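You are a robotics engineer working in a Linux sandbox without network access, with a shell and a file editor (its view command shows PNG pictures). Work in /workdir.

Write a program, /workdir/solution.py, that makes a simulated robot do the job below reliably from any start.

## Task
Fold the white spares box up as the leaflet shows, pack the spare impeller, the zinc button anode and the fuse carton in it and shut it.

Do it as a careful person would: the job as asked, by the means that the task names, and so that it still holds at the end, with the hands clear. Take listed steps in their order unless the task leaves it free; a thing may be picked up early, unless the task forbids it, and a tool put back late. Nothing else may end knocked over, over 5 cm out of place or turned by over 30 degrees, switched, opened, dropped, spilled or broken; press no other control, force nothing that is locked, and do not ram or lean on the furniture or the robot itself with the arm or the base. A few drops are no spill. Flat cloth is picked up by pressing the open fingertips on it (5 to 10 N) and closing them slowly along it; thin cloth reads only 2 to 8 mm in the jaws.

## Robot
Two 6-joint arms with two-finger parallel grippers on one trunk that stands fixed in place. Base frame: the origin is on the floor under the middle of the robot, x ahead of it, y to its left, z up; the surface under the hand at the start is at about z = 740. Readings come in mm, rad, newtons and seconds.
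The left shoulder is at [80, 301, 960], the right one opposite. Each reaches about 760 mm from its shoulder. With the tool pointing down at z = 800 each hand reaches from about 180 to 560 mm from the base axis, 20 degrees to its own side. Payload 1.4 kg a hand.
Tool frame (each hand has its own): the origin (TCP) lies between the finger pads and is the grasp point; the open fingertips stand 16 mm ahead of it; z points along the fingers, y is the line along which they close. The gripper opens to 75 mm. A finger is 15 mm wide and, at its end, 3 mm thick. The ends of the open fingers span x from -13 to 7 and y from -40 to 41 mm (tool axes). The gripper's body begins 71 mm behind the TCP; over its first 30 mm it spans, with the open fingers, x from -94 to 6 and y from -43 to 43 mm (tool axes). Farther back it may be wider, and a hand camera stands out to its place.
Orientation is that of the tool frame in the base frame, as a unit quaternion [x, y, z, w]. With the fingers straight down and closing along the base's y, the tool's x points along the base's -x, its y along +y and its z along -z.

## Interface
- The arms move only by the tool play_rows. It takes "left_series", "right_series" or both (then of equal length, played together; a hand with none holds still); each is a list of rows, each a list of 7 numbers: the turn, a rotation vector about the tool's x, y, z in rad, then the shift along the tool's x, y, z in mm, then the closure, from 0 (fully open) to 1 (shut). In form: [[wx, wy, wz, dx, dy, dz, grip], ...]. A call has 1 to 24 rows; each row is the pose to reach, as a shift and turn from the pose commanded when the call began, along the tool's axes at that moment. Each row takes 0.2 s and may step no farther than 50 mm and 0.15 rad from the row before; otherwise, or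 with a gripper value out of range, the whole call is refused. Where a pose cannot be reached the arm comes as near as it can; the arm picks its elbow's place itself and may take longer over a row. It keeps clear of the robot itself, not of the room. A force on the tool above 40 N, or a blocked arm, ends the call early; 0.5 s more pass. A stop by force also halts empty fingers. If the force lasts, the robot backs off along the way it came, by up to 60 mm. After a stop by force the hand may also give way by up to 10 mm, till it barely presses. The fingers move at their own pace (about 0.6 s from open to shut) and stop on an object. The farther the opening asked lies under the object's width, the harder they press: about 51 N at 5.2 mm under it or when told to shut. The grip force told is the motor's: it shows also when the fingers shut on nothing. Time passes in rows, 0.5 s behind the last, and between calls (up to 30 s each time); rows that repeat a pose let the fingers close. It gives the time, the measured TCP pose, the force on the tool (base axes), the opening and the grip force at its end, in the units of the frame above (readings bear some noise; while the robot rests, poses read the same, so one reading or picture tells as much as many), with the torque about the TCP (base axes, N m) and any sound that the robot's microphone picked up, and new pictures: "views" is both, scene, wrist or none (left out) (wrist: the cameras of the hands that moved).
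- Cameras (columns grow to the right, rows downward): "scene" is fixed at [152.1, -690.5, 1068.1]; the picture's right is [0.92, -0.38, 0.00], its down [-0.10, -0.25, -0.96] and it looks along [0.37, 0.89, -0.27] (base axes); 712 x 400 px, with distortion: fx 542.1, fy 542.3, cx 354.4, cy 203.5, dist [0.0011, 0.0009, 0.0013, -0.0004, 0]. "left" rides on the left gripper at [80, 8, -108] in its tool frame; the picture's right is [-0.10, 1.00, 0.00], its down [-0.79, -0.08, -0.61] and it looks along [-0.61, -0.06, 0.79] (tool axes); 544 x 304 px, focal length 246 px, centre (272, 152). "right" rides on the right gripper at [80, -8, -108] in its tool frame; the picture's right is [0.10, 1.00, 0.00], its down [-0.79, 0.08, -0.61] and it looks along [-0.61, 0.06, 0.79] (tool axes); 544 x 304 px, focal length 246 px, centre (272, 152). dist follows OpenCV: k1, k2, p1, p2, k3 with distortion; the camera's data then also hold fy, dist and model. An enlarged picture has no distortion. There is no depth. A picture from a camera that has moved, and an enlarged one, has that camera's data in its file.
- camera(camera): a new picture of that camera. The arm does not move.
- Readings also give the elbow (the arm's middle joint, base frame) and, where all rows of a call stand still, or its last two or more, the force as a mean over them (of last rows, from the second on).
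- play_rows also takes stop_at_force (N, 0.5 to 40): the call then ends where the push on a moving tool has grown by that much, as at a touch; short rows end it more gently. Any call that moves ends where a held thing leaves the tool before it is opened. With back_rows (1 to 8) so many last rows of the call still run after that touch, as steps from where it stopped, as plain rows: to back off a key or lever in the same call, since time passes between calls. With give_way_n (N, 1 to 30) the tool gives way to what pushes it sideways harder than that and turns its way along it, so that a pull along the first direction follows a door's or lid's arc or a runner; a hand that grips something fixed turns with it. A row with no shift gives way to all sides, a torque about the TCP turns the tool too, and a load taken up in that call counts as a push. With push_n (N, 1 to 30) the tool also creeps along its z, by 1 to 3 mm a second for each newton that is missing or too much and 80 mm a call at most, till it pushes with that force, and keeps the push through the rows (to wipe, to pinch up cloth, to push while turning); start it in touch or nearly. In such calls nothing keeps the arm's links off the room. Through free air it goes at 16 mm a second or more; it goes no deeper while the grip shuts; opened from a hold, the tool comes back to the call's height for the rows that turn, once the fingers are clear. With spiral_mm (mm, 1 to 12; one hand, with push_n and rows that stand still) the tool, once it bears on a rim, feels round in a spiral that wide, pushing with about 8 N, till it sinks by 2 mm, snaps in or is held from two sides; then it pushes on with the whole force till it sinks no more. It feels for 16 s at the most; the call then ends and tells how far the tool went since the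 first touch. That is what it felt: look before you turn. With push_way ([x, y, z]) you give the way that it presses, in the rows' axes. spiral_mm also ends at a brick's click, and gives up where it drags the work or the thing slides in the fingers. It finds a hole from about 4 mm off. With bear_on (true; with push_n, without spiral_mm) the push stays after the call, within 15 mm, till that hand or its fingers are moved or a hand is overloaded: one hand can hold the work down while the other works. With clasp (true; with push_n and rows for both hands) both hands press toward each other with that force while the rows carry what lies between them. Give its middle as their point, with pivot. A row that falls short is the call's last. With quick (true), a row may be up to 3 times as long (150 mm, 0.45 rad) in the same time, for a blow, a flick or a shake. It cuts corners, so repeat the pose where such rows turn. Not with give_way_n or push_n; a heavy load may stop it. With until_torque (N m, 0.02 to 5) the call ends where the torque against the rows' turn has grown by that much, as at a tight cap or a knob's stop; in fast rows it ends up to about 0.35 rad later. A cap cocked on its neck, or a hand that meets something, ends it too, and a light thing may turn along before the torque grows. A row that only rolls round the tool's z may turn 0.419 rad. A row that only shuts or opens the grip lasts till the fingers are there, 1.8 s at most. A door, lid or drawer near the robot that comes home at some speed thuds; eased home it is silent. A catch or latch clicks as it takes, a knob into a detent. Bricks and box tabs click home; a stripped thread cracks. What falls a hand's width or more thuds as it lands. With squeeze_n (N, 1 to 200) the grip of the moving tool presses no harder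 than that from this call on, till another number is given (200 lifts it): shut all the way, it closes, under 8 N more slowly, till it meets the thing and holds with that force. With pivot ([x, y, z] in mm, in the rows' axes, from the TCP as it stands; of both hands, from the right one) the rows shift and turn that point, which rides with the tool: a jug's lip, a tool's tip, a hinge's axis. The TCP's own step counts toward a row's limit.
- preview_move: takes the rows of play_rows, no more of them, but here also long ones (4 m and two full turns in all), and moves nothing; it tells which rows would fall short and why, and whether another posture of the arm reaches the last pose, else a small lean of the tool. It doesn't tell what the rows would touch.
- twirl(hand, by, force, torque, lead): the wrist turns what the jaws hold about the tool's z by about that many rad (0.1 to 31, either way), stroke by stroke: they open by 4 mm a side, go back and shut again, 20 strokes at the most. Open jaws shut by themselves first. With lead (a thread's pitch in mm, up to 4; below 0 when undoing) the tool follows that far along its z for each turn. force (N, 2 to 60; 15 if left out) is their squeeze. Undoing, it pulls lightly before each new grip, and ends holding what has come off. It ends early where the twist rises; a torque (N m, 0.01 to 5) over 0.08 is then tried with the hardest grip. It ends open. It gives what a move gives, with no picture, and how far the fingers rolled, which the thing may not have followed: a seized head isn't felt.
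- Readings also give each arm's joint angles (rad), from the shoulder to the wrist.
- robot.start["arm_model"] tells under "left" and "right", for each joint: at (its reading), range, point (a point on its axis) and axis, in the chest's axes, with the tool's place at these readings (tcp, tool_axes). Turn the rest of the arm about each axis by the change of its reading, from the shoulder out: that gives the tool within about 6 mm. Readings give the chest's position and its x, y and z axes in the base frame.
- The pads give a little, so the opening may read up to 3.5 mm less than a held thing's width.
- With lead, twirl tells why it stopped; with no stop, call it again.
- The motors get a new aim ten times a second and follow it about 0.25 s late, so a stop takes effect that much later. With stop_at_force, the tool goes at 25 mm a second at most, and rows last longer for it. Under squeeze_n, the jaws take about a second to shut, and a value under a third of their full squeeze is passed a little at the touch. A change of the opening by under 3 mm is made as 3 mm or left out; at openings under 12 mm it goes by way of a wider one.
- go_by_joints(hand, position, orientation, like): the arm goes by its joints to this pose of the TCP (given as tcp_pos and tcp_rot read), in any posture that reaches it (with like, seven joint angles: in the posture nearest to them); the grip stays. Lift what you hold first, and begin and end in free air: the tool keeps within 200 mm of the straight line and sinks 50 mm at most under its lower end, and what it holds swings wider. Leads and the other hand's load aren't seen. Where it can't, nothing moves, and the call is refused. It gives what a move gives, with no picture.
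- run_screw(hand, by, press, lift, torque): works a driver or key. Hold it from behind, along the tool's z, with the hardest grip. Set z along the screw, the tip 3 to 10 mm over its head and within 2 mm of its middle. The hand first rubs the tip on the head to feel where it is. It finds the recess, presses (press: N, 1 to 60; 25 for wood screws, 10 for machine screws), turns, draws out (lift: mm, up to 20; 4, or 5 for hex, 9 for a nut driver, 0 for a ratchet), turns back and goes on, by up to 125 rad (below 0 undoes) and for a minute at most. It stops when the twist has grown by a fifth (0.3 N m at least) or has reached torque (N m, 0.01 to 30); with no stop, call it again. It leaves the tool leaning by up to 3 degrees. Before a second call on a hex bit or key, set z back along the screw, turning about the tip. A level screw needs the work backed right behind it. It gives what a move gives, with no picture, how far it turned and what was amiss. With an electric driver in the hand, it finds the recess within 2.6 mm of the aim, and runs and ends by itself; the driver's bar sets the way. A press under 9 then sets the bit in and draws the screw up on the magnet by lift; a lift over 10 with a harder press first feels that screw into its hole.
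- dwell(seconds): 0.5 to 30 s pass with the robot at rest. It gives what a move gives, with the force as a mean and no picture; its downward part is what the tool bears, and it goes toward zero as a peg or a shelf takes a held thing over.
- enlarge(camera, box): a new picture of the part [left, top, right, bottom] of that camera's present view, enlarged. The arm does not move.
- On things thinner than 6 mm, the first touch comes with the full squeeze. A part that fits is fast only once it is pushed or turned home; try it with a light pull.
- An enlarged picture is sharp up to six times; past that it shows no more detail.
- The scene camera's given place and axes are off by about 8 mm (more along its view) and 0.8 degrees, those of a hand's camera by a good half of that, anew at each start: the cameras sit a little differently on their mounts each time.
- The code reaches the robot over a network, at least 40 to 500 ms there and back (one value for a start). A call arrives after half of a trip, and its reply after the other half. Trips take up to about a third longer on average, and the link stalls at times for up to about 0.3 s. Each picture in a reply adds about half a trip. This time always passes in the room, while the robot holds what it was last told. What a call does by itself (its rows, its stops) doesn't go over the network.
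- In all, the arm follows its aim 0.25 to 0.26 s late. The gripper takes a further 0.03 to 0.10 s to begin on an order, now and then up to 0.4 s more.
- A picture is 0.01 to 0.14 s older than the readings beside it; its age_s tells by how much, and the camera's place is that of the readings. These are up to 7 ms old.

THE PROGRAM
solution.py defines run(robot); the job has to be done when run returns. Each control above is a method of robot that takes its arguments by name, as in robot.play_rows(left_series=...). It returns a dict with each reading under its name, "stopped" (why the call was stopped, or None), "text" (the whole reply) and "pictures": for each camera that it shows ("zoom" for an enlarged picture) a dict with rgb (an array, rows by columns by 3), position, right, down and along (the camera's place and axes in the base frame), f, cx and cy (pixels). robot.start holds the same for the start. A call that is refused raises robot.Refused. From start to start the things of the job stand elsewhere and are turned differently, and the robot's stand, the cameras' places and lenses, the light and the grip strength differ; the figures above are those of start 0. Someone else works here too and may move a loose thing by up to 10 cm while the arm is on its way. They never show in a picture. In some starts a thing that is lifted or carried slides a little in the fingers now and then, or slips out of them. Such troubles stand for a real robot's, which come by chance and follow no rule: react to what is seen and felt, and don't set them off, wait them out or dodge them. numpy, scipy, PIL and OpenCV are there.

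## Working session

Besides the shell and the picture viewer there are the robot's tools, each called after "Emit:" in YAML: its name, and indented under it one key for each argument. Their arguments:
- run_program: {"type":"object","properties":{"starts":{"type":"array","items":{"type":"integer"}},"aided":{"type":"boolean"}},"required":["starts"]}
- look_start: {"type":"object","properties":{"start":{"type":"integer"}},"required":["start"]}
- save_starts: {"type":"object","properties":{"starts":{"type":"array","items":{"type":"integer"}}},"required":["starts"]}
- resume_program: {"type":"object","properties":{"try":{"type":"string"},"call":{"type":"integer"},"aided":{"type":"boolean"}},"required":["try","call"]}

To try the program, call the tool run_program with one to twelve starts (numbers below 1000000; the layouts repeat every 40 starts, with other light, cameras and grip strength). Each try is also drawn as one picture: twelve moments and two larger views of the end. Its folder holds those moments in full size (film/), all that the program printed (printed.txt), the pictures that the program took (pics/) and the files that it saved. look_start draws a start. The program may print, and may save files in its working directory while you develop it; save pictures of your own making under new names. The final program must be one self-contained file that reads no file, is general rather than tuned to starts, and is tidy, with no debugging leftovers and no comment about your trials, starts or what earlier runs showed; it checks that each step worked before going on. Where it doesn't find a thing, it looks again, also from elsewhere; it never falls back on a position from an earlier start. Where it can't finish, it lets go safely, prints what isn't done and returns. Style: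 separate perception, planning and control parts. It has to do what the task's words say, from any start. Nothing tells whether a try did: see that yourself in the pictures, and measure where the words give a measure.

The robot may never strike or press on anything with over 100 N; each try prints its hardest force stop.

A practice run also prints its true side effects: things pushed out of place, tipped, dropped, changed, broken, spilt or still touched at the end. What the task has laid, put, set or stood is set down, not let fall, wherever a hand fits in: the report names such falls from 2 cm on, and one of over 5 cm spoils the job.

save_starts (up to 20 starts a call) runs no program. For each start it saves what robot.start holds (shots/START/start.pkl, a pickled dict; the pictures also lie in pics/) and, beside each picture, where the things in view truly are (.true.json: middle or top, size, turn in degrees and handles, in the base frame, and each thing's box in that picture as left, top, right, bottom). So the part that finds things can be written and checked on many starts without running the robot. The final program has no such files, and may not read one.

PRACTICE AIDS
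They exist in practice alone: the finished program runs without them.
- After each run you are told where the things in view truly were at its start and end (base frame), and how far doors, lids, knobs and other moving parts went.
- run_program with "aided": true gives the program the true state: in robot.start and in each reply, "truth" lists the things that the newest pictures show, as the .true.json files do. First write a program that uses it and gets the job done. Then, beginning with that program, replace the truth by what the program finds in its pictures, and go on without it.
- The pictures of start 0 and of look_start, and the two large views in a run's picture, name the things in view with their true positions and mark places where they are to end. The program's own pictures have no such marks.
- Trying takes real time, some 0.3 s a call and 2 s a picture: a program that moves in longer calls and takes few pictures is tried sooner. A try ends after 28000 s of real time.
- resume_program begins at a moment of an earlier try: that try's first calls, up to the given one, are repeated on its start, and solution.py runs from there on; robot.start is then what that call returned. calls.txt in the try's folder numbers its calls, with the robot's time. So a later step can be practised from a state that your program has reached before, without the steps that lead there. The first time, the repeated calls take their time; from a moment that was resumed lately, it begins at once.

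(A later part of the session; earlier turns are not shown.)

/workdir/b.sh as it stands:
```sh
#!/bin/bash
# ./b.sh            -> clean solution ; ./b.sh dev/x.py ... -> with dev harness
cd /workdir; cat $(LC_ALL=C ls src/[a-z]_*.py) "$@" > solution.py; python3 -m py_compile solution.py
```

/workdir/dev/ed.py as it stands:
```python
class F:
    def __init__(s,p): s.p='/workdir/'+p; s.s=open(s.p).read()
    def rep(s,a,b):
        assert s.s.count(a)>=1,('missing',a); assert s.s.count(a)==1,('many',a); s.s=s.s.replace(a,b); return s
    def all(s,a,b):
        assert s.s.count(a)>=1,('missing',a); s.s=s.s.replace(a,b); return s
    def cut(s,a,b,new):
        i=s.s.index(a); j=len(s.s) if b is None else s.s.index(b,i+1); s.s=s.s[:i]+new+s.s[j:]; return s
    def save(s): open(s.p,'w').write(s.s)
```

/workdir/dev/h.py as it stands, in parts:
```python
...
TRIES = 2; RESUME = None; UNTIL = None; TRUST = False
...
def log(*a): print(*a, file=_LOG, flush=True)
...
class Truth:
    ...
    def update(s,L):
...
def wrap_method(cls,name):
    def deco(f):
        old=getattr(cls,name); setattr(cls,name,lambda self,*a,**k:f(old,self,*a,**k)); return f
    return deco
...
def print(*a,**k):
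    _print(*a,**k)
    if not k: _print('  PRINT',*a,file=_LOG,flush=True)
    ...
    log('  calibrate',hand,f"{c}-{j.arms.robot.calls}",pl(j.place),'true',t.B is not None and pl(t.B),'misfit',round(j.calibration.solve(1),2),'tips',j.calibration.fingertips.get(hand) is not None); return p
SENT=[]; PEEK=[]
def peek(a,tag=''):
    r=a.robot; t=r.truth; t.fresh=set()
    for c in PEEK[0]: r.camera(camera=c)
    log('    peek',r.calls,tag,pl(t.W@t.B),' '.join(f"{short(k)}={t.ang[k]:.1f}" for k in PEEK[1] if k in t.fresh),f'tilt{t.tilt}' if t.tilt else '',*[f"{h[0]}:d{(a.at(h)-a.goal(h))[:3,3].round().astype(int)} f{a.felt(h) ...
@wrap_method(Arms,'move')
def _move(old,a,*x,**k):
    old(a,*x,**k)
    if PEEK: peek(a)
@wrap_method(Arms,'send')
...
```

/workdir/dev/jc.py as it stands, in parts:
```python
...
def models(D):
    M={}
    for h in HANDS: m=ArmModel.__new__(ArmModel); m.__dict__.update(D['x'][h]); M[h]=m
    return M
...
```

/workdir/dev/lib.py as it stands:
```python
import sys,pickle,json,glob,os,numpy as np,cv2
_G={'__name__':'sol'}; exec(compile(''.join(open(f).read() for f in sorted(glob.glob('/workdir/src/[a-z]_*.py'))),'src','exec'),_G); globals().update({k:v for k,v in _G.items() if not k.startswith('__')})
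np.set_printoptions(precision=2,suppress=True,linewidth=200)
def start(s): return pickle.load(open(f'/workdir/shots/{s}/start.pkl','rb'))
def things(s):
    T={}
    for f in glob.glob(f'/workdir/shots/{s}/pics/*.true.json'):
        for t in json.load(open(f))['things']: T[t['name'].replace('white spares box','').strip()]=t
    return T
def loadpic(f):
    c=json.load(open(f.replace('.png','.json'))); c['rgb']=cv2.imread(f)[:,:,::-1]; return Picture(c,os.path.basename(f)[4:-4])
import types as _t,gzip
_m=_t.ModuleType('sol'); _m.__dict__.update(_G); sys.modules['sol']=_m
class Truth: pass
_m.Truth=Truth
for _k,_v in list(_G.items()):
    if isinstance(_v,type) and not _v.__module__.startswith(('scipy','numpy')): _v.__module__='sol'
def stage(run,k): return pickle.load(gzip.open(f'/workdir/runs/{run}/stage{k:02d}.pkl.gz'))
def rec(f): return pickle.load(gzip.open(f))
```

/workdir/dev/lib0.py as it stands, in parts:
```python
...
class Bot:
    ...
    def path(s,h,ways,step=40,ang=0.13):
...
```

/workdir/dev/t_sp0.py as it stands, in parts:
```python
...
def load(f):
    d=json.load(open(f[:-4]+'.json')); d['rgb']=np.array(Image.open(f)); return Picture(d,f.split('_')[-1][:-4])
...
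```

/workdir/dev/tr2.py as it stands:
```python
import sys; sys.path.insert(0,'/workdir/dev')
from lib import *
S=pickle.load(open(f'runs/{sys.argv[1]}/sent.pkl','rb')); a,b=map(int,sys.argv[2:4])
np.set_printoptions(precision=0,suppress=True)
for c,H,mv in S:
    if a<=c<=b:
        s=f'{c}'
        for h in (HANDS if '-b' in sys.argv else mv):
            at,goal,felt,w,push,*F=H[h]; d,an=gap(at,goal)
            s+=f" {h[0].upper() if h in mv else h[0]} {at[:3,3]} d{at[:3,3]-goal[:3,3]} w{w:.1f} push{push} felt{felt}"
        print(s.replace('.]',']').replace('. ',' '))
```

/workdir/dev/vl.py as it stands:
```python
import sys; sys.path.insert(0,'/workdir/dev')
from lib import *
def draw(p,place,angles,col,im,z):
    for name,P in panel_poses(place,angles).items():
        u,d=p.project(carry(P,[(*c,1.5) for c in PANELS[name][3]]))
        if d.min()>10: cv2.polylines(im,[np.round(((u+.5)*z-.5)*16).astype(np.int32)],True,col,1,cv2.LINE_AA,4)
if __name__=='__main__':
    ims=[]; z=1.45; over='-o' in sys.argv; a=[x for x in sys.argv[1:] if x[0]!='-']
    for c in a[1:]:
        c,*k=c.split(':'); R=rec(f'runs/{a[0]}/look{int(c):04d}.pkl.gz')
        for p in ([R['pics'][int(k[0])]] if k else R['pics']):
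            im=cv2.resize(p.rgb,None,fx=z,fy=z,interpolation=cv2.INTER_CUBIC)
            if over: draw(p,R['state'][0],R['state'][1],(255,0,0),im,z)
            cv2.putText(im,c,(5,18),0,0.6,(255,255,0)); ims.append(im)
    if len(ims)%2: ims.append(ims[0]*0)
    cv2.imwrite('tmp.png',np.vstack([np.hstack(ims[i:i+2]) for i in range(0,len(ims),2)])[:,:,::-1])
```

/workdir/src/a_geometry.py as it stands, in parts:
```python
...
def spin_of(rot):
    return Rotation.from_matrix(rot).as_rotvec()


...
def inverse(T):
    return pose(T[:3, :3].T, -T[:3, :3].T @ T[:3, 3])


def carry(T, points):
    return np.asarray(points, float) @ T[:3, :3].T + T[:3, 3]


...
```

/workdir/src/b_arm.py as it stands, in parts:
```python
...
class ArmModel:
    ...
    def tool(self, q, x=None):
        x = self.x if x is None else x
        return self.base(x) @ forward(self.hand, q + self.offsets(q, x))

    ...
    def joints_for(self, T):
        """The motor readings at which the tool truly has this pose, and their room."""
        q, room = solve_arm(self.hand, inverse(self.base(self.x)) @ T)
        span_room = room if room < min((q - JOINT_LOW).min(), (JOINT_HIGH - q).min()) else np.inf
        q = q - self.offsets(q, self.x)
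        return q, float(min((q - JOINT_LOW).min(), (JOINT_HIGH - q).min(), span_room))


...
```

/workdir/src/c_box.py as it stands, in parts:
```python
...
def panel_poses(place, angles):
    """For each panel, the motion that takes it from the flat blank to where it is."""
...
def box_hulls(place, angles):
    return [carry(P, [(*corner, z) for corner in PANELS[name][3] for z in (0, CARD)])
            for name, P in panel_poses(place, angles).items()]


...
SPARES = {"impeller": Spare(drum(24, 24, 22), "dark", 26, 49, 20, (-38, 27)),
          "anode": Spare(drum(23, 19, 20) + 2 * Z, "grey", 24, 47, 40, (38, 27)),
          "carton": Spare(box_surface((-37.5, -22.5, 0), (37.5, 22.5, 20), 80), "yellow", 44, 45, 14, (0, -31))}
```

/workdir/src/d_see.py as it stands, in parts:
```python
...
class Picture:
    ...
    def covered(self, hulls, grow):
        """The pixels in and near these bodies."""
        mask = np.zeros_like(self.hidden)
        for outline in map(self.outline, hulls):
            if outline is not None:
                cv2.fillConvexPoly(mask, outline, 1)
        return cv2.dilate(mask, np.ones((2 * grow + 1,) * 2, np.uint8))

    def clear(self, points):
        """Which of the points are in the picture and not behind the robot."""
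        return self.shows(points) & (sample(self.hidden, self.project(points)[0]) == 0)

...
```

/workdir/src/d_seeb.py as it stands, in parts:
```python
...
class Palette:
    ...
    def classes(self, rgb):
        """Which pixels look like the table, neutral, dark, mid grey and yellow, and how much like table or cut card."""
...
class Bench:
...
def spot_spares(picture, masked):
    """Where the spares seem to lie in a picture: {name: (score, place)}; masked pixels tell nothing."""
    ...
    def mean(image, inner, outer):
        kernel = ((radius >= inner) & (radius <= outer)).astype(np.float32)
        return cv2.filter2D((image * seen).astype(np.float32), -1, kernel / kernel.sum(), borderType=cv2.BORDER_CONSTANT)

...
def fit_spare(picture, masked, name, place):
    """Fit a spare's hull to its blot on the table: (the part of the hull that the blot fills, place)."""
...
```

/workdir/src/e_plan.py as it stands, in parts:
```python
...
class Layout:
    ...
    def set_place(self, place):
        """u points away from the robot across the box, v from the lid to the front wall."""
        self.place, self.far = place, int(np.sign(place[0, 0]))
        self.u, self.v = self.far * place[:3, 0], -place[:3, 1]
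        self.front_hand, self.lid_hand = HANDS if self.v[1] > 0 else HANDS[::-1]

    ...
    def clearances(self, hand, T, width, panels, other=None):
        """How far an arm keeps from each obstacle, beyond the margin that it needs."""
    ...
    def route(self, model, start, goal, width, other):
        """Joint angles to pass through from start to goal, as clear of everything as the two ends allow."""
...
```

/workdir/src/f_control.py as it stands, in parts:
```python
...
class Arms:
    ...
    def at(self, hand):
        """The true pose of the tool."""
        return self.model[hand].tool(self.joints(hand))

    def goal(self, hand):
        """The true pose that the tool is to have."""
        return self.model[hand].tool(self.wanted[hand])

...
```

```bash
cd /workdir; cat > dev/lg.sh <<'EOF'
#!/bin/bash
# lg.sh RUN [fromstage [tostage]]
sed -n "/^STAGE ${2:-0} /,/^STAGE ${3:-99} /p" /workdir/runs/$1/log.txt | grep -v 'saved\|hold reads\|^  File\|^    \+[~^]\|^    raise\|^    log\|Traceback' | sed 's/ clock [0-9]* [0-9:]*$//; s/ \[[0-9]*s\]//; s/; the commanded pose is now the measured one//' | cut -c1-${W:-170}
EOF
chmod +x dev/lg.sh; dev/lg.sh 063_start3 16; dev/lg.sh 063_start14 1;  dev/lg.sh 063_start21 11
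```

```text
STAGE 16 pack the impeller call 393
  spares 396 l impeller(494,466,0.0) err[3.7 1.2] anode(650,282,0.0) err[0.7 1. ]
  spares 401 l anode(650,280,0.0) err[ 0.7 -0.5]
  spares 403 l impeller(493,466,0.0) err[2.2 1.2] anode(650,282,0.0) err[1.7 1.5]
  spares 407 l anode(649,280,0.0) err[ 0.2 -0.5]
  spares 409 l impeller(493,467,0.0) err[2.2 1.7] anode(651,282,0.0) err[2.2 1. ]
  spares 414 l anode(649,282,0.0) err[0.2 1.5]
  spares 416 l impeller(493,466,0.0) err[2.2 1.2] anode(651,282,0.0) err[2.2 1.5]
  spares 420 l anode(648,280,0.0) err[-0.3 -0.5]
  spares 422 l impeller(492,466,0.0) err[1.7 0.7] anode(652,283,0.0) err[2.7 2.5]
  spares 425 l anode(650,279,0.0) err[ 0.7 -1.5]
  spares 427 l impeller(494,466,0.0) err[2.7 1.2] anode(650,283,0.0) err[1.2 2.5]
  PRINT A try failed, as the impeller does not show clearly
  look 430 l1 (414,-141,-5.2) mis 0.89 d0.8  err(0.6,-2.0,0.3) 
  spares 433 l impeller(492,466,0.0) err[1.7 1.2] anode(651,282,0.0) err[2.2 1.5]
  spares 438 l anode(650,280,0.0) err[ 0.7 -0. ]
  spares 440 l impeller(493,466,0.0) err[2.2 1.2] anode(650,282,0.0) err[1.2 1.5]
  spares 444 l anode(650,280,0.0) err[ 0.7 -0. ]
  spares 446 l impeller(492,466,0.0) err[1.7 1.2] anode(650,282,0.0) err[1.2 1.5]
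  spares 449 l anode(649,280,0.0) err[ 0.2 -0.5]
  spares 451 l impeller(496,468,0.0) err[5.2 2.2] anode(651,282,0.0) err[2.2 1.5]
  spares 453 l anode(648,280,0.0) err[-0.8 -1. ]
  spares 455 l impeller(492,467,0.0) err[1.7 1.7] anode(652,282,0.0) err[3.2 1.5]
  spares 458 l anode(650,279,0.0) err[ 1.2 -1.5]
  spares 460 l impeller(494,467,0.0) err[2.7 1.7] anode(651,282,0.0) err[2.2 2. ]
  PRINT A try failed, as the impeller does not show clearly
  look 463 l1 (414,-140,-5.1) mis 0.95 d0.8  err(0.7,-0.8,0.4) 
  spares 466 l impeller(492,466,0.0) err[1.7 1.2] anode(650,282,0.0) err[0.7 1.5]
  spares 468 l anode(650,280,0.0) err[ 1.2 -0. ]
  spares 470 l impeller(494,467,0.0) err[3.2 1.7] anode(652,282,0.0) err[2.7 1. ]
  spares 475 l anode(649,282,0.0) err[0.2 1.5]
  spares 477 l impeller(492,467,0.0) err[1.7 1.7] anode(651,282,0.0) err[2.2 1.5]
  spares 480 l anode(650,280,0.0) err[ 0.7 -1. ]
  spares 482 l impeller(492,466,0.0) err[1.7 1.2] anode(650,282,0.0) err[1.7 1.5]
  spares 485 l anode(649,280,0.0) err[ 0.2 -0.5]
  spares 487 l impeller(494,467,0.0) err[3.2 1.7] anode(650,282,0.0) err[1.2 1.5]
  spares 492 l anode(649,280,0.0) err[ 0.2 -0. ]
  spares 494 l impeller(496,468,0.0) err[4.7 2.2] anode(650,282,0.0) err[0.7 1. ]
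  PRINT A try failed, as the impeller does not show clearly
  PRINT FAILED pack the impeller 494 Trouble('all tries have failed')
sol.Trouble: all tries have failed

STAGE 1 lay the flat box within reach call 50
  spares 52 r carton(349,-256,111.0) err[-0.1 -1.9]
  spares 55 r carton(349,-256,110.2) err[-0.1 -2.4]
  grasp carton 59 ('right', '(348,-253,110.2)', 0, '->', '(507,-360,172.4)', 44.6)
  look 68 l1 (296,217,172.1) mis 1.18 d0.8  err(-2.8,0.7,0.1) 
  script drag 68-71 w0.0
  script drag 71-84 w0.0
  look 87 l1 (354,59,175.7) mis 0.65 d0.7  err(1.3,-2.1,0.1) 
  script drag 87-91 w0.0
  script drag 91-103 w0.0
  look 106 l1 (356,60,178.5) mis 0.65 d0.7  err(1.0,-1.5,-0.0) 
  calibrate left 106-122 (358,59,178.7) true (359,54,178.2) misfit 0.88 tips True
  calibrate right 122-139 (357,59,178.7) true (359,54,178.2) misfit 0.83 tips True
STAGE 2 raise the sides call 139
  script hold_floor 139-145 w0.0
  look 147 l1 (357,60,178.5) mis 0.60 d0.8 s-=0 err(0.3,-1.1,-0.1) s-:0/0
  script raise_side 147-160 w9.3
  PRINT A try failed, as the left jaws read 9.3 mm where they should hold card
  look 169 l2 (357,57,178.6) mis 1.18 d0.6 s-=68 fE-=0 err(0.3,1.0,-0.1) s-:68/67 fE-:0/34
STAGE 3 raise the sides call 169
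  script hold_floor 169-173 w0.0
  look 175 l1 (357,56,177.9) mis 0.95 d0.9 s+=0 err(-0.3,2.0,-0.7) s+:0/0 fE-:0/34
  script raise_side 175-189 w25.5
  look 191 l1 (359,58,177.6) mis 1.15 d0.9 s+=82 err(-0.3,0.1,-0.3) s+:82/81 fE-:0/34
STAGE 4 raise the sides call 191
  script hold_floor 192-196 w0.0
  look 198 l1 (359,57,178.0) mis 0.77 d0.9 s-=67 err(-0.1,1.2,0.1) s-:67/67 fE-:0/34
  script press_side 198-205 w0.0
  look 208 l1 (362,58,178.5) mis 0.97 d0.8 s-=66 err(-3.4,-0.0,0.6) s-:66/67 fE-:-12/34
  PRINT A try failed, as the card does not stay folded
  look 213 l1 (358,59,177.4) mis 1.15 d0.9 s-=68 fE-=2 bE-=-1 err(-0.5,-1.2,-0.5) s-:68/67 fE-:2/34 bE-:-1/-1
  script hold_floor 213-220 w0.0
  look 223 l1 (357,56,178.0) mis 0.78 d0.9 s-=66 err(-0.1,1.7,0.1) s-:66/67 fE-:2/34
  script press_side 223-231 w0.0
  look 234 l1 (360,57,178.5) mis 0.93 d0.8 s-=66 err(-2.9,-0.1,0.6) s-:66/67 fE-:-12/33
  PRINT A try failed, as the card does not stay folded
  look 243 l2 (356,57,177.8) mis 0.87 d0.7 s-=67 fE-=-0 bE-=-1 err(0.4,-0.5,-0.2) s-:67/67 fE-:-0/33 bE-:-1/-1
  script hold_floor 243-249 w0.0
  look 252 l1 (356,56,177.9) mis 0.74 d0.9 s-=66 err(0.5,1.1,-0.1) s-:66/67 fE-:-0/33
  script press_side 252-260 w0.0
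  look 263 l1 (360,57,178.6) mis 0.96 d0.8 s-=66 err(-3.5,-0.0,0.5) s-:66/67 fE-:-12/33
  PRINT A try failed, as the card does not stay folded
  PRINT FAILED raise the sides 263 Trouble('all tries have failed')
sol.Trouble: all tries have failed

STAGE 11 lock the inner wall call 304
   TEXT 313 stopped in row 3 (right hand): the held thing left the tool
   TEXT 315 stopped in row 3 (right hand): the held thing left the tool
  script roll_over 304-317 w27.4
  script squeeze_wall 317-320 w26.5
  script squeeze_wall 320-323 w26.4
  script squeeze_wall 323-326 w26.4
   TEXT 327 stopped in row 12 (left hand): the force on the tool passed its limit at 40 N 
  script push_inner_wall 326-330 w20.6
  look 336 r2 (431,-46,4.4) mis 1.23 d0.6  err(0.4,2.1,-0.6) f:82/90 top:65/78 in:77/101 fE+:84/90 fE-:84/90
  PRINT A try failed, as the inner wall does not stay down
  look 343 l1 (430,-45,4.7) mis 0.84 d0.8  err(-1.1,0.7,-0.2) top:63/78 in:77/101 fE-:84/90
  script hold_floor 343-349 w0.0
  look 351 r1 (429,-43,5.0) mis 1.39 d0.9 f=88 err(-0.9,3.1,0.1) f:88/90 top:64/78 in:77/101 fE-:86/90
  script roll_over 351-358 w28.7
  script squeeze_wall 358-361 w26.4
   TEXT 362 stopped in row 10 (left hand): the force on the tool passed its limit at 40 N 
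   TEXT 364 heard: click, click
  script push_inner_wall 361-365 w20.6
  look 371 r2 (432,-63,4.4) mis 1.31 d0.6  err(1.4,1.9,0.1) 
  script press_wall_top 371-377 w0.0
STAGE 12 raise the back wall and the lid call 377
  script hold_front 378-386 w8.7
  look 389 l1 (412,74,4.4) mis 1.48 d0.9  err(-2.7,1.5,0.0) bE+:89/86 bE-:89/85
  script raise_lid 389-401 w30.1
  look 409 l4 (567,38,68.1) mis 3.64 d0.5 b=7 err(156.3,-37.3,66.2) top:90/94 b:7/40 lid:-21/91 flap:-6/14 bE+:91/87
  PRINT A try failed, as the box is not to be made out
  look 424 l4 (430,-28,9.1) mis 4.15 d2.8 b=36 lid=8 flap=6 err(18.6,-14.4,13.1) b:36/8 lid:8/56 flap:6/17 bE-:94/87
  PRINT A try failed, as the box is not to be made out
  look 439 l4 (424,-31,4.3) mis 3.48 d4.0 b=46 lid=0 flap=-7 err(12.7,-17.7,8.3) b:46/8 lid:0/56 flap:-7/17 bE+:90/86 bE-:98/87
  PRINT A try failed, as the box is not to be made out
  PRINT FAILED raise the back wall and the lid 439 Trouble('all tries have failed')
sol.Trouble: all tries have failed
```

```bash
cd /workdir; sed -n '/^Spare = \|^class Spare\|^SPARES/,$p' src/c_box.py | head -60; sed -n '/^def spot_spares/,$p' src/d_seeb.py; cat > dev/vs.py <<'EOF'
import sys; sys.path.insert(0,'/workdir/dev')
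from tl import *
ims=[]
for c in sys.argv[2:]:
    R=rec(f'runs/{sys.argv[1]}/spare{int(c):04d}.pkl.gz'); p=R['pic']; p.classes=R['pal'][p.camera].classes(p.rgb)
    masked=p.blind|p.covered(box_hulls(R['place'],R['angles']),3); sp=spot_spares(p,masked)
    print(c,{n:(round(v[0],2),v[1][:2,3].round()) for n,v in sp.items()},{n:v[0][:2].round() for n,v in R['true'].items()})
    for n,v in sp.items():
        f,pl=fit_spare(p,masked,n,v[1]); print('   ',n,round(f,2),pl[:2,3].round(),p.clear(carry(pl,1.15*SPARES[n].hull)).mean())
    ims.append(np.hstack([p.rgb,(np.dstack([p.classes['dark'],p.classes['grey'],masked*0.6])*255).astype(np.uint8)]))
cv2.imwrite('tmp.png',np.vstack(ims)[:,:,::-1])
EOF
python3 dev/vs.py 063_start3 401; cp tmp.png /tmp/a.png; python3 dev/vs.py 063_start0 417 430; python3 -c "
import cv2,numpy as np
cv2.imwrite('/workdir/tmp.png',np.vstack([cv2.imread('/tmp/a.png'),cv2.imread('/workdir/tmp.png')]))"
```

```text
Spare = collections.namedtuple("Spare", "hull colour radius width squeeze slot")
SPARES = {"impeller": Spare(drum(24, 24, 22), "dark", 26, 49, 20, (-38, 27)),
          "anode": Spare(drum(23, 19, 20) + 2 * Z, "grey", 24, 47, 40, (38, 27)),
          "carton": Spare(box_surface((-37.5, -22.5, 0), (37.5, 22.5, 20), 80), "yellow", 44, 45, 14, (0, -31))}
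def spot_spares(picture, masked):
    """Where the spares seem to lie in a picture: {name: (score, place)}; masked pixels tell nothing."""
    cell, low = 4.0, np.array([60.0, -850.0])
    grid = np.stack(np.meshgrid(np.arange(200), np.arange(425), indexing="ij"), -1) * cell + low
    points = np.concatenate([grid, np.full(grid.shape[:2] + (1,), TABLE + 12)], -1)
    rays = points - picture.pose[:3, 3]
    pixels = picture.project(points)[0]
    seen = picture.shows(points) & (sample(masked, pixels) == 0) & (-rays[..., 2] > 0.3 * np.linalg.norm(rays, axis=-1))
    radius = np.hypot(*np.meshgrid(*[np.arange(-18, 19) * cell] * 2))

    def mean(image, inner, outer):
        kernel = ((radius >= inner) & (radius <= outer)).astype(np.float32)
        return cv2.filter2D((image * seen).astype(np.float32), -1, kernel / kernel.sum(), borderType=cv2.BORDER_CONSTANT)

    plan = {name: sample(image.astype(np.float32), pixels) for name, image in picture.classes.items()}
    other, found, plan["dark"] = 1 - plan["table"], {}, closed(plan["dark"] * seen, 5)
    far = np.min([np.linalg.norm(grid - arm_base(hand)[:2], axis=-1) for hand in HANDS], 0) > 700
    for name, (_, colour, *_) in SPARES.items():
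        if name == "carton":
            score = np.minimum(2.5 * mean(plan[colour], 0, 30), mean(other, 0, 22)) - 2.5 * mean(other, 56, 70)
        else:
            score = mean(plan[colour], 0, 19) - 2.5 * mean(other, 42, 56)
        score -= 1.5 * np.maximum(0, 0.6 - mean(plan["table"], 44, 66)) + far
        i = np.unravel_index(score.argmax(), score.shape)
        if score[i] > 0.45:
            found[name] = float(score[i]), on_table(*grid[i], 0)
    return found


def fit_spare(picture, masked, name, place):
    """Fit a spare's hull to its blot on the table: (the part of the hull that the blot fills, place)."""
    hull, zoom = SPARES[name].hull, 2
    corners = picture.project(carry(place, drum(52 if name == "carton" else 36, 52 if name == "carton" else 36, 22)))[0]
    low, high = np.clip([corners.min(0), corners.max(0) + 1], 0, picture.size).astype(int)
    window = np.s_[low[1]:high[1], low[0]:high[0]]
    blot = ~picture.classes["table"][window] & (masked[window] == 0) & (picture.covered([carry(place, 1.4 * drum(38, 38, 16))], 0)[window] > 0)
    blot = cv2.resize(blot.astype(np.float32), None, fx=zoom, fy=zoom)
    if name == "impeller":
        blot = closed(blot, 0.5 * (high - low).mean())
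    blot = cv2.GaussianBlur(blot, (0, 0), 0.08 * (high - low).mean())

    def filled(x):
        pixels = (picture.project(carry(on_table(*x), hull))[0] - low + 0.5) * zoom - 0.5
        outline = cv2.convexHull(np.round(8 * pixels).astype(np.int32))
        shape = cv2.fillConvexPoly(np.zeros(blot.shape, np.uint8), outline, 255, cv2.LINE_AA, 3) / 255.0
        return float((blot * shape).sum() / max(shape.sum(), cv2.contourArea(outline) / 64))

    x = max((np.array([*place[:2, 3], yaw]) for yaw in (range(0, 180, 12) if name == "carton" else [0])), key=filled)
    moves = np.vstack([np.zeros(3)] + [s * e for e in np.diag([1, 1, 1.5])[:3 if name == "carton" else 2] for s in (1, -1)])
    for step in (4, 4, 2, 2, 2, 1, 1, 1, 1, 0.5, 0.5, 0.5):
        x = max(x + step * moves, key=filled)
    return filled(x), on_table(*x)

401 {'impeller': (1.0, array([488., 458.])), 'anode': (0.87, array([648., 282.]))} {'impeller': array([491., 465.]), 'anode': array([649., 281.]), 'carton': array([ 574., -331.])}
    impeller 0.91 [492. 464.] 0.875
    anode 0.87 [650. 280.] 1.0
417 {'impeller': (0.59, array([ 616., -202.])), 'carton': (0.97, array([ 628., -218.]))} {'impeller': array([349., 183.]), 'anode': array([433., 194.]), 'carton': array([ 602., -216.])}
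    impeller 0.82 [ 627. -210.] 0.8541666666666666
    carton 0.6 [ 640. -215.] 0.75
430 {'carton': (1.0, array([ 600., -222.]))} {'impeller': array([349., 183.]), 'anode': array([433., 194.]), 'carton': array([ 602., -216.])}
    carton 0.92 [ 604. -219.] 0.875
```

View /workdir/tmp.png

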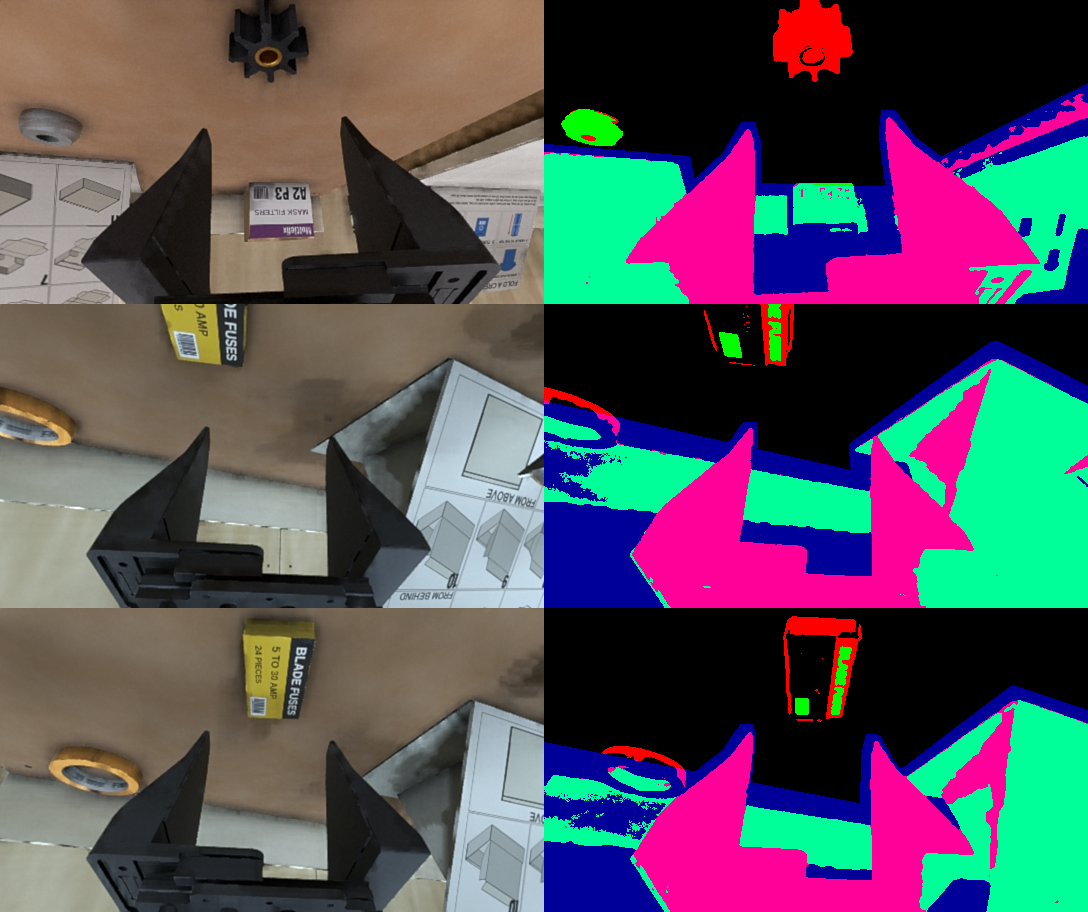

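```bash
cd /workdir; python3 dev/tr2.py 063_start14 147 163 -b | cut -c1-220; echo; python3 dev/tr2.py 063_start0 115 129 | cut -c1-220; grep -n "leaflet" runs/063_start14/log.txt | cut -c1-300;  python3 dev/vl.py 063_start14 169 175 208 -o
```

```text
148 L [477 180 795] d[ 1 -4  1] w40.5 push[0 0 0] felt[ 1  0 -1] r [351  14 752] d[-5 -6 -7] w0.0 push[  0   0 -22] felt[  0   1 -23]
149 L [477 182 795] d[ 1 -2  2] w40.5 push[0 0 0] felt[ 1 -0 -1] r [351  14 752] d[-5 -6 -7] w0.0 push[  0   0 -22] felt[  0   1 -23]
150 L [476 183 794] d[ 0 -1  0] w40.5 push[0 0 0] felt[ 0 -0 -0] r [351  14 752] d[-5 -6 -7] w0.0 push[  0   0 -22] felt[  0   1 -23]
151 L [475 184 792] d[-1 -0 -1] w40.5 push[0 0 0] felt[0 0 0] r [351  14 752] d[-5 -6 -7] w0.0 push[  0   0 -22] felt[  0   1 -23]
152 L [483 181 766] d[-2  1 -4] w40.5 push[0 0 0] felt[-0  0  1] r [351  14 752] d[-5 -6 -7] w0.0 push[  0   0 -22] felt[  0   1 -23]
153 L [480 169 759] d[-5 -1 -1] w40.7 push[-0 -4 -2] felt[ 0 -4 -3] r [351  13 752] d[-5 -6 -7] w0.0 push[  0   0 -22] felt[  0   1 -23]
154 L [479 157 780] d[-5  2 -4] w40.9 push[-0 -4 -1] felt[-0 -4  1] r [351  13 752] d[-5 -6 -7] w0.0 push[  0   0 -22] felt[  0   1 -23]
155 L [483 194 775] d[-2  2 -2] w40.5 push[0 0 0] felt[ 1 -1 -1] r [351  13 752] d[-5 -6 -7] w0.0 push[  0   0 -22] felt[  0   1 -23]
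156 L [483 150 796] d[-1  9 -4] w40.5 push[0 0 0] felt[-0 -2 -1] r [351  13 752] d[-5 -6 -7] w0.0 push[  0   0 -22] felt[  0   1 -23]
157 L [485 156 785] d[-1  1 -1] w2.5 push[0 0 0] felt[ 0 -0 -1] r [351  13 752] d[-5 -6 -7] w0.0 push[  0   0 -22] felt[  0   1 -23]
158 L [438 152 798] d[17 -4 13] w8.2 push[-4  0 -3] felt[ -4   0 -10] r [351  13 752] d[-5 -6 -7] w0.0 push[  0   0 -22] felt[  0   1 -23]
159 L [450 194 784] d[-14  16   6] w4.0 push[-4  0  1] felt[-2 -2 -4] r [351  13 752] d[-5 -6 -7] w0.0 push[  0   0 -22] felt[  0   1 -23]
160 L [424 193 770] d[-14  16  -6] w9.3 push[-5  0 -2] felt[  9  -7 -16] r [352  13 753] d[-5 -6 -6] w0.0 push[  0   0 -22] felt[  0   1 -23]
161 L [397 215 800] d[-2  3 -1] w31.2 push[0 0 0] felt[ 1 -0 -1] r [351  13 752] d[-5 -6 -7] w0.0 push[  0   0 -22] felt[  0   1 -23]
162 l [396 216 800] d[-3  3 -2] w31.2 push[0 0 0] felt[ 1 -0 -2] R [352 -13 785] d[ 1 -2 -5] w0.0 push[0 0 0] felt[-0 -1  2]
163 l [396 216 800] d[-3  3 -2] w31.2 push[0 0 0] felt[ 1 -0 -2] R [ 224 -490 1032] d[ 0 -2  0] w0.0 push[0 0 0] felt[ 0 -0  0]

116 L [491 184 791] d[-1  1 -2] w39.6 push[0 0 0] felt[-0  0  1]
117 L [491 182 792] d[-1 -1 -1] w39.6 push[0 0 0] felt[0 0 1]
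118 L [492 183 793] d[-0  1 -0] w39.6 push[0 0 0] felt[ 0 -0  0]
119 L [501 180 770] d[0 0 0] w39.6 push[0 0 0] felt[ 0 -0 -1]
120 L [499 170 758] d[-2  1 -2] w40.0 push[ 0 -4 -2] felt[ 1 -4 -3]
121 L [501 156 784] d[-2  2  0] w40.0 push[ 0 -4 -1] felt[ 0 -4 -1]
122 L [501 194 779] d[1 3 2] w39.6 push[0 0 0] felt[ 1 -1 -3]
123 L [505 148 800] d[2 8 1] w39.8 push[0 0 0] felt[ 1 -2 -2]
124 L [504 157 786] d[-0  3  0] w2.4 push[0 0 0] felt[ 0 -1 -1]
125 L [443 152 795] d[ 4  3 10] w4.8 push[-4 -0 -3] felt[ -2  -1 -10]
126 L [473 188 783] d[-7 14  5] w2.8 push[-4 -0  1] felt[-3 -2 -2]
127 L [444 186 769] d[-10  14  -8] w3.6 push[-5 -0 -2] felt[ 2 -4 -8]
129 L [477 191 824] d[1 3 2] w25.6 push[0 0 0] felt[-0 -1  2]
7:  leaflet (525,265,10.0) table 0.0 [ 153.3 -491.7] [793.3 803.3] tray (358,60,180.0)=-8 | lid (330,40,180.0)=24 | wing+ (420,164,-174.0)=16 | wing- (400,160,174.0)=24 | flap (386,160,-174.0)=24 | shut (386,160,-174.0)=24
```

View /workdir/tmp.png

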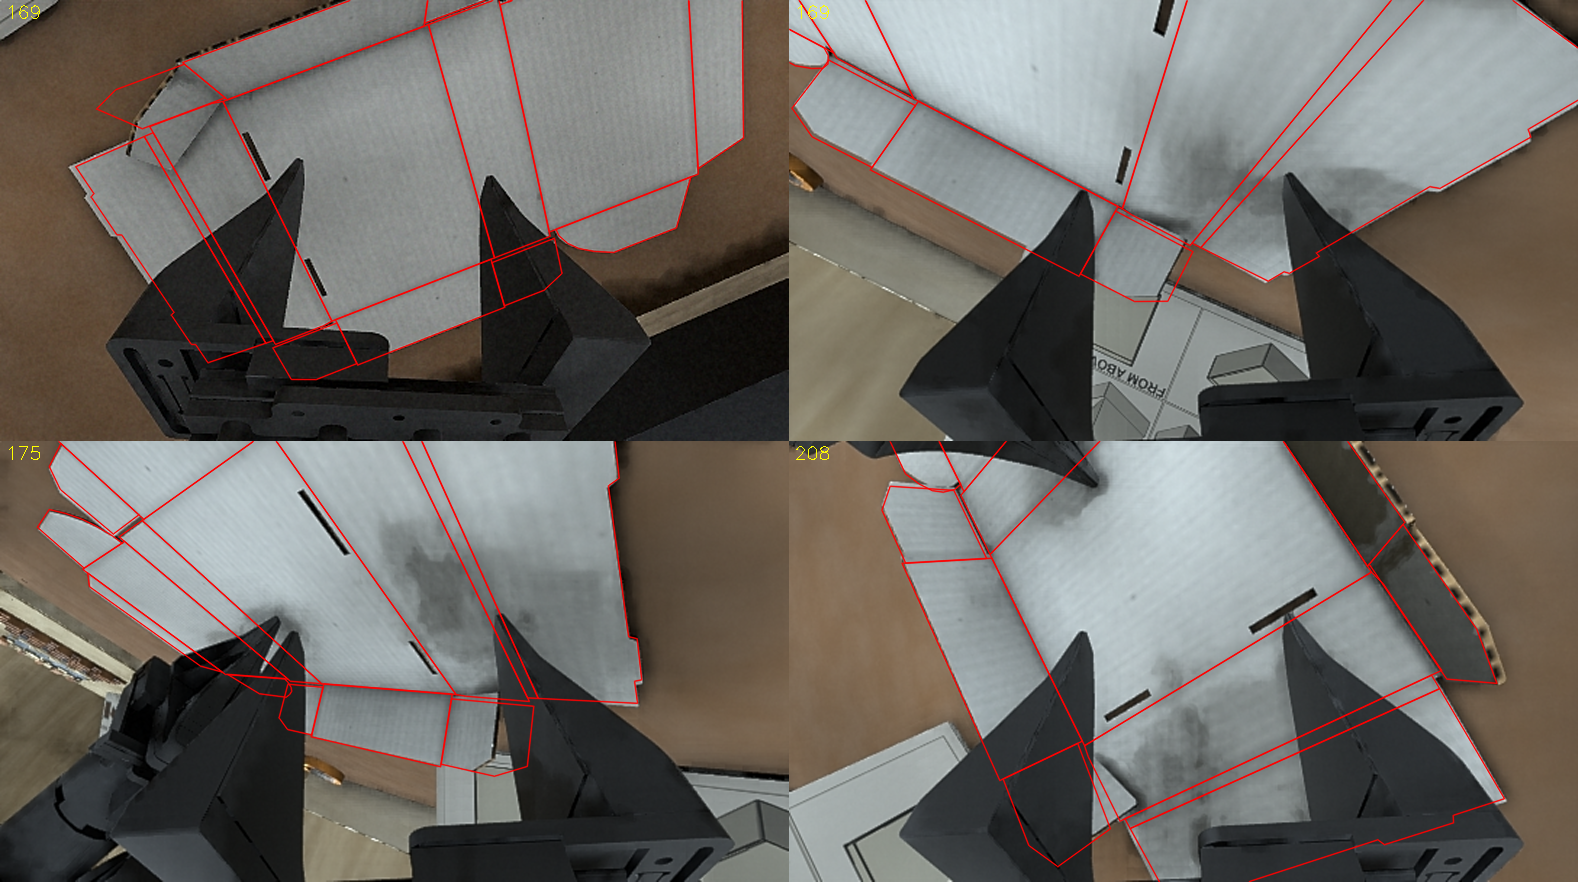

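```bash
cd /workdir; python3 dev/tr2.py 063_start21 384 404 -b | cut -c1-220; echo; python3 dev/tr2.py 063_start3 0 1 >/dev/null; dev/lg.sh 063_start3 12 13;  python3 dev/vl.py 063_start21 409
```

```text
384 l [ 221  504 1042] d[1 1 8] w0.0 push[0 0 0] felt[ 0  0 -4] R [ 439 -137  833] d[ 1 -1  0] w32.0 push[0 0 0] felt[-0  0  0]
385 l [ 221  504 1042] d[1 1 8] w0.0 push[0 0 0] felt[ 0  0 -4] R [ 440 -135  780] d[2 1 2] w32.0 push[0 0 0] felt[-1  0 -2]
386 l [ 221  504 1041] d[1 0 8] w0.0 push[0 0 0] felt[ 0  0 -4] R [ 439 -135  778] d[ 1  1 -0] w8.7 push[ 0  0 -8] felt[-0  0 -9]
387 l [ 221  504 1041] d[1 0 8] w0.0 push[0 0 0] felt[ 0  0 -4] R [423   1 778] d[-0  2  0] w8.7 push[ 0  0 -8] felt[-1 -0 -7]
388 L [322 142 803] d[-1 -3 -2] w74.5 push[0 0 0] felt[-1  1  2] r [423   1 777] d[-1  2 -1] w8.7 push[ 0  0 -8] felt[-1 -0 -7]
390 L [386 438 810] d[ 2 -0  2] w69.5 push[0 0 0] felt[0 1 1] r [423   1 777] d[-1  2 -1] w8.7 push[ 0  0 -8] felt[-1 -0 -7]
391 L [387 439 809] d[2 0 1] w69.5 push[0 0 0] felt[0 0 1] r [423   1 777] d[-1  2 -1] w8.7 push[ 0  0 -8] felt[-1 -0 -7]
392 L [385 438 808] d[ 0 -1 -0] w69.5 push[0 0 0] felt[0 1 1] r [423   1 777] d[-1  2 -1] w8.7 push[ 0  0 -8] felt[-1 -0 -7]
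393 L [386 421 790] d[-0 -0 -0] w69.5 push[0 0 0] felt[ 0 -1 -1] r [423   1 777] d[-1  2 -1] w8.7 push[ 0  0 -8] felt[-1 -0 -7]
394 l [386 420 791] d[ 0 -1  0] w69.5 push[0 0 0] felt[ 1 -0 -0] R [419  -2 779] d[1 0 1] w8.7 push[ 0  0 -4] felt[-0  0 -3]
395 L [391 357 786] d[ 0 -2 -2] w69.5 push[0 0 0] felt[ 0 -0 -0] r [421  -3 780] d[ 2 -0  2] w8.7 push[ 0  0 -4] felt[-0  0 -2]
396 l [391 356 786] d[ 0 -2 -1] w69.5 push[0 0 0] felt[ 0  0 -0] R [420   0 777] d[ 2 -2 -1] w8.7 push[ 0  0 -8] felt[-1 -0 -7]
397 L [397 278 885] d[ 0  3 -3] w69.5 push[0 0 0] felt[ 1 -1 -0] r [419   2 778] d[ 1 -1 -0] w8.7 push[ 0  0 -8] felt[-1 -0 -7]
398 L [396 295 869] d[ 0  1 -1] w2.0 push[0 0 0] felt[-0  0  0] r [419   2 778] d[ 1 -1 -0] w8.7 push[ 0  0 -8] felt[-1 -0 -7]
399 L [408 142 938] d[-0  5  3] w2.0 push[0 0 0] felt[-0 -1 -1] r [420   2 778] d[ 2 -0 -0] w8.7 push[ 0  0 -8] felt[-0 -0 -8]
401 L [395 300 973] d[ 0 -0 -1] w30.1 push[0 0 0] felt[0 1 0] r [419   2 777] d[ 1  0 -1] w8.7 push[ 0  0 -8] felt[-0 -0 -7]
402 L [399 162 887] d[ 77 -11  58] w75.1 push[0 0 0] felt[ -5  -3 -11] r [393   1 782] d[-25  -1   4] w9.2 push[ 0  0 -8] felt[  3  -1 -10]
404 L [525 190 806] d[-5 -4 -6] w74.6 push[0 0 0] felt[1 0 2] r [416  -2 777] d[-2 -4 -1] w8.7 push[ 0  0 -8] felt[ 0 -0 -9]

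STAGE 12 raise the back wall and the lid call 312
  script hold_front 313-320 w8.6
  look 323 l1 (371,38,6.1) mis 0.85 d0.8  err(-1.2,-1.3,0.2) 
  script raise_lid 323-335 w30.0
  look 337 l1 (369,34,5.7) mis 0.87 d0.9 b=39 err(-0.6,-2.2,0.1) b:39/39
STAGE 13 fold the wings call 337
```

View /workdir/tmp.png

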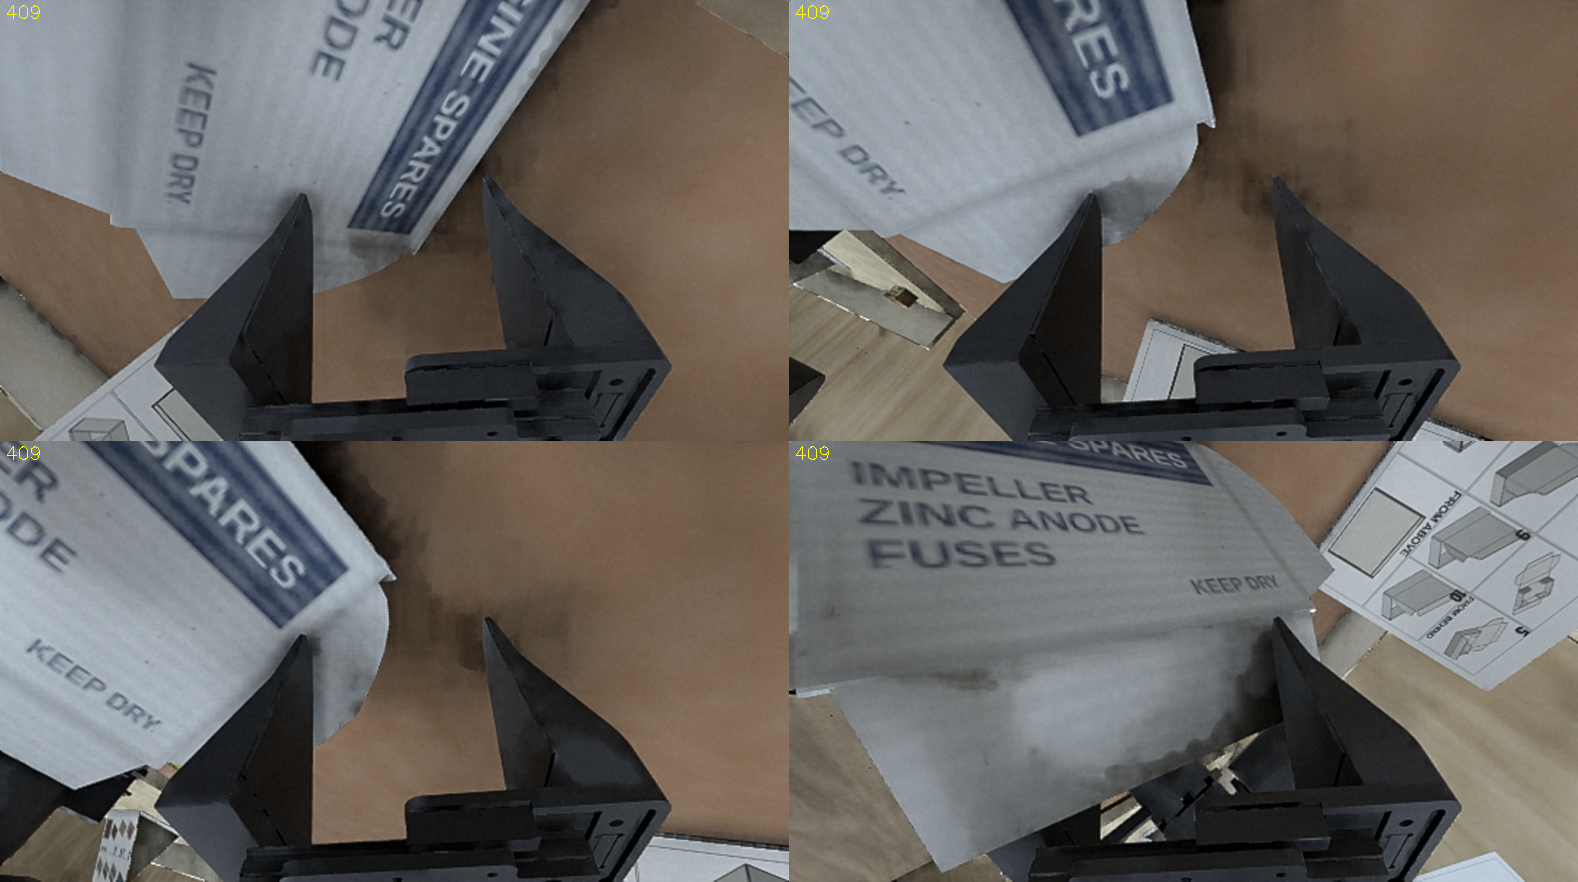

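```bash
cd /workdir; cat dev/lib.py; cat > /tmp/r1.py <<'EOF'
import sys; sys.path.insert(0,'/workdir/dev')
from lib import *
j=stage('063_start21',11)
j=j[0] if isinstance(j,tuple) else j
R=rec('runs/063_start21/look0389.pkl.gz'); j.set_place(R['state'][0]); j.angles=dict(R['state'][1]); j.angles.update(back=39,lid=5,flap=-4)
S={c:H for c,H,_ in pickle.load(open('runs/063_start21/sent.pkl','rb'))}
m=j.models['left']; a=m.joints_for(S[401]['left'][1])[0]; b=m.joints_for(S[402]['left'][1])[0]
way=j.route(m,a,b,75,(S[401]['right'][0],9)); print(len(way),j.tight)
P=panel_poses(j.place,j.angles)
for p,q in zip([a]+way,way):
    for x in np.linspace(p,q,7)[1:]:
        T=m.tool(x); c=j.clearances('left',T,75,P,(S[401]['right'][0],9)); k=min(c,key=c.get); print(T[:3,3].round(),T[:3,2].round(2),k,round(c[k]))
    print()
print(S[402]['left'][0].round(2))
EOF
python3 /tmp/r1.py
```

```text
import sys,pickle,json,glob,os,numpy as np,cv2
_G={'__name__':'sol'}; exec(compile(''.join(open(f).read() for f in sorted(glob.glob('/workdir/src/[a-z]_*.py'))),'src','exec'),_G); globals().update({k:v for k,v in _G.items() if not k.startswith('__')})
np.set_printoptions(precision=2,suppress=True,linewidth=200)
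def start(s): return pickle.load(open(f'/workdir/shots/{s}/start.pkl','rb'))
def things(s):
    T={}
    for f in glob.glob(f'/workdir/shots/{s}/pics/*.true.json'):
        for t in json.load(open(f))['things']: T[t['name'].replace('white spares box','').strip()]=t
    return T
def loadpic(f):
    c=json.load(open(f.replace('.png','.json'))); c['rgb']=cv2.imread(f)[:,:,::-1]; return Picture(c,os.path.basename(f)[4:-4])
import types as _t,gzip
_m=_t.ModuleType('sol'); _m.__dict__.update(_G); sys.modules['sol']=_m
class Truth: pass
_m.Truth=Truth
for _k,_v in list(_G.items()):
    if isinstance(_v,type) and not _v.__module__.startswith(('scipy','numpy')): _v.__module__='sol'
def stage(run,k): return pickle.load(gzip.open(f'/workdir/runs/{run}/stage{k:02d}.pkl.gz'))
def rec(f): return pickle.load(gzip.open(f))
1 0.0
[390. 273. 942.] [ 0.02 -0.4  -0.91] flap 10
[381. 248. 912.] [ 0.03 -0.33 -0.94] lid 6
[370. 225. 886.] [ 0.06 -0.26 -0.96] lid 8
[357. 205. 863.] [ 0.11 -0.21 -0.97] lid 14
[340. 187. 845.] [ 0.18 -0.17 -0.97] flap 20
[322. 173. 830.] [ 0.25 -0.16 -0.95] wing- 16

[[ -0.2    0.78   0.59 399.33]
 [  0.92   0.36  -0.16 162.19]
 [ -0.34   0.51  -0.79 887.27]
 [  0.     0.     0.     1.  ]]
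```

```bash
cd /workdir; cat > /tmp/e7.py <<'EOF'
import sys; sys.path.insert(0,'dev')
from ed import F
F('dev/h.py').rep('''def _move(old,a,*x,**k):
    old(a,*x,**k)
    if PEEK: peek(a)''','''def _move(old,a,ways,*x,**k):
    if PEEK and SPLIT[0] and len(ways)==1:
        (h,w),=ways.items()
        for i in range(0,len(w),SPLIT[0]): old(a,{h:w[i:i+SPLIT[0]]},*x,**k); peek(a)
        return
    old(a,ways,*x,**k)
    if PEEK: peek(a)''').rep("SENT=[]; PEEK=[]","SENT=[]; PEEK=[]; SPLIT=[0]").rep('''f"{h[0]}:d{(a.at(h)-a.goal(h))[:3,3].round().astype(int)} f''','''f"{h[0]}:d{(a.at(h)-a.goal(h))[:3,3].round().astype(int)} r{np.degrees(spin_of((inverse(a.goal(h))@a.at(h))[:3,:3])).round().astype(int)} f''').save()
EOF
python3 /tmp/e7.py; cat > dev/r.py <<'EOF'
RESUME='/workdir/runs/063_start14/stage01.pkl.gz'; TRIES=1; UNTIL=2
@wrap_method(Worker,'perform')
def _pf(old,j,s):
    if s.name!='raise_side': return old(j,s)
    a=copy.copy(s); a.strokes=s.strokes[:6]; old(j,a)
    PEEK[:]=[['scene','left'],['side-','front ear-','front','top'],['left']]; SPLIT[0]=1
    a.strokes=s.strokes[6:]
    try: old(j,a)
    finally: PEEK.clear()
EOF
./b.sh dev/h.py dev/r.py
```

```text
(no output)
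```

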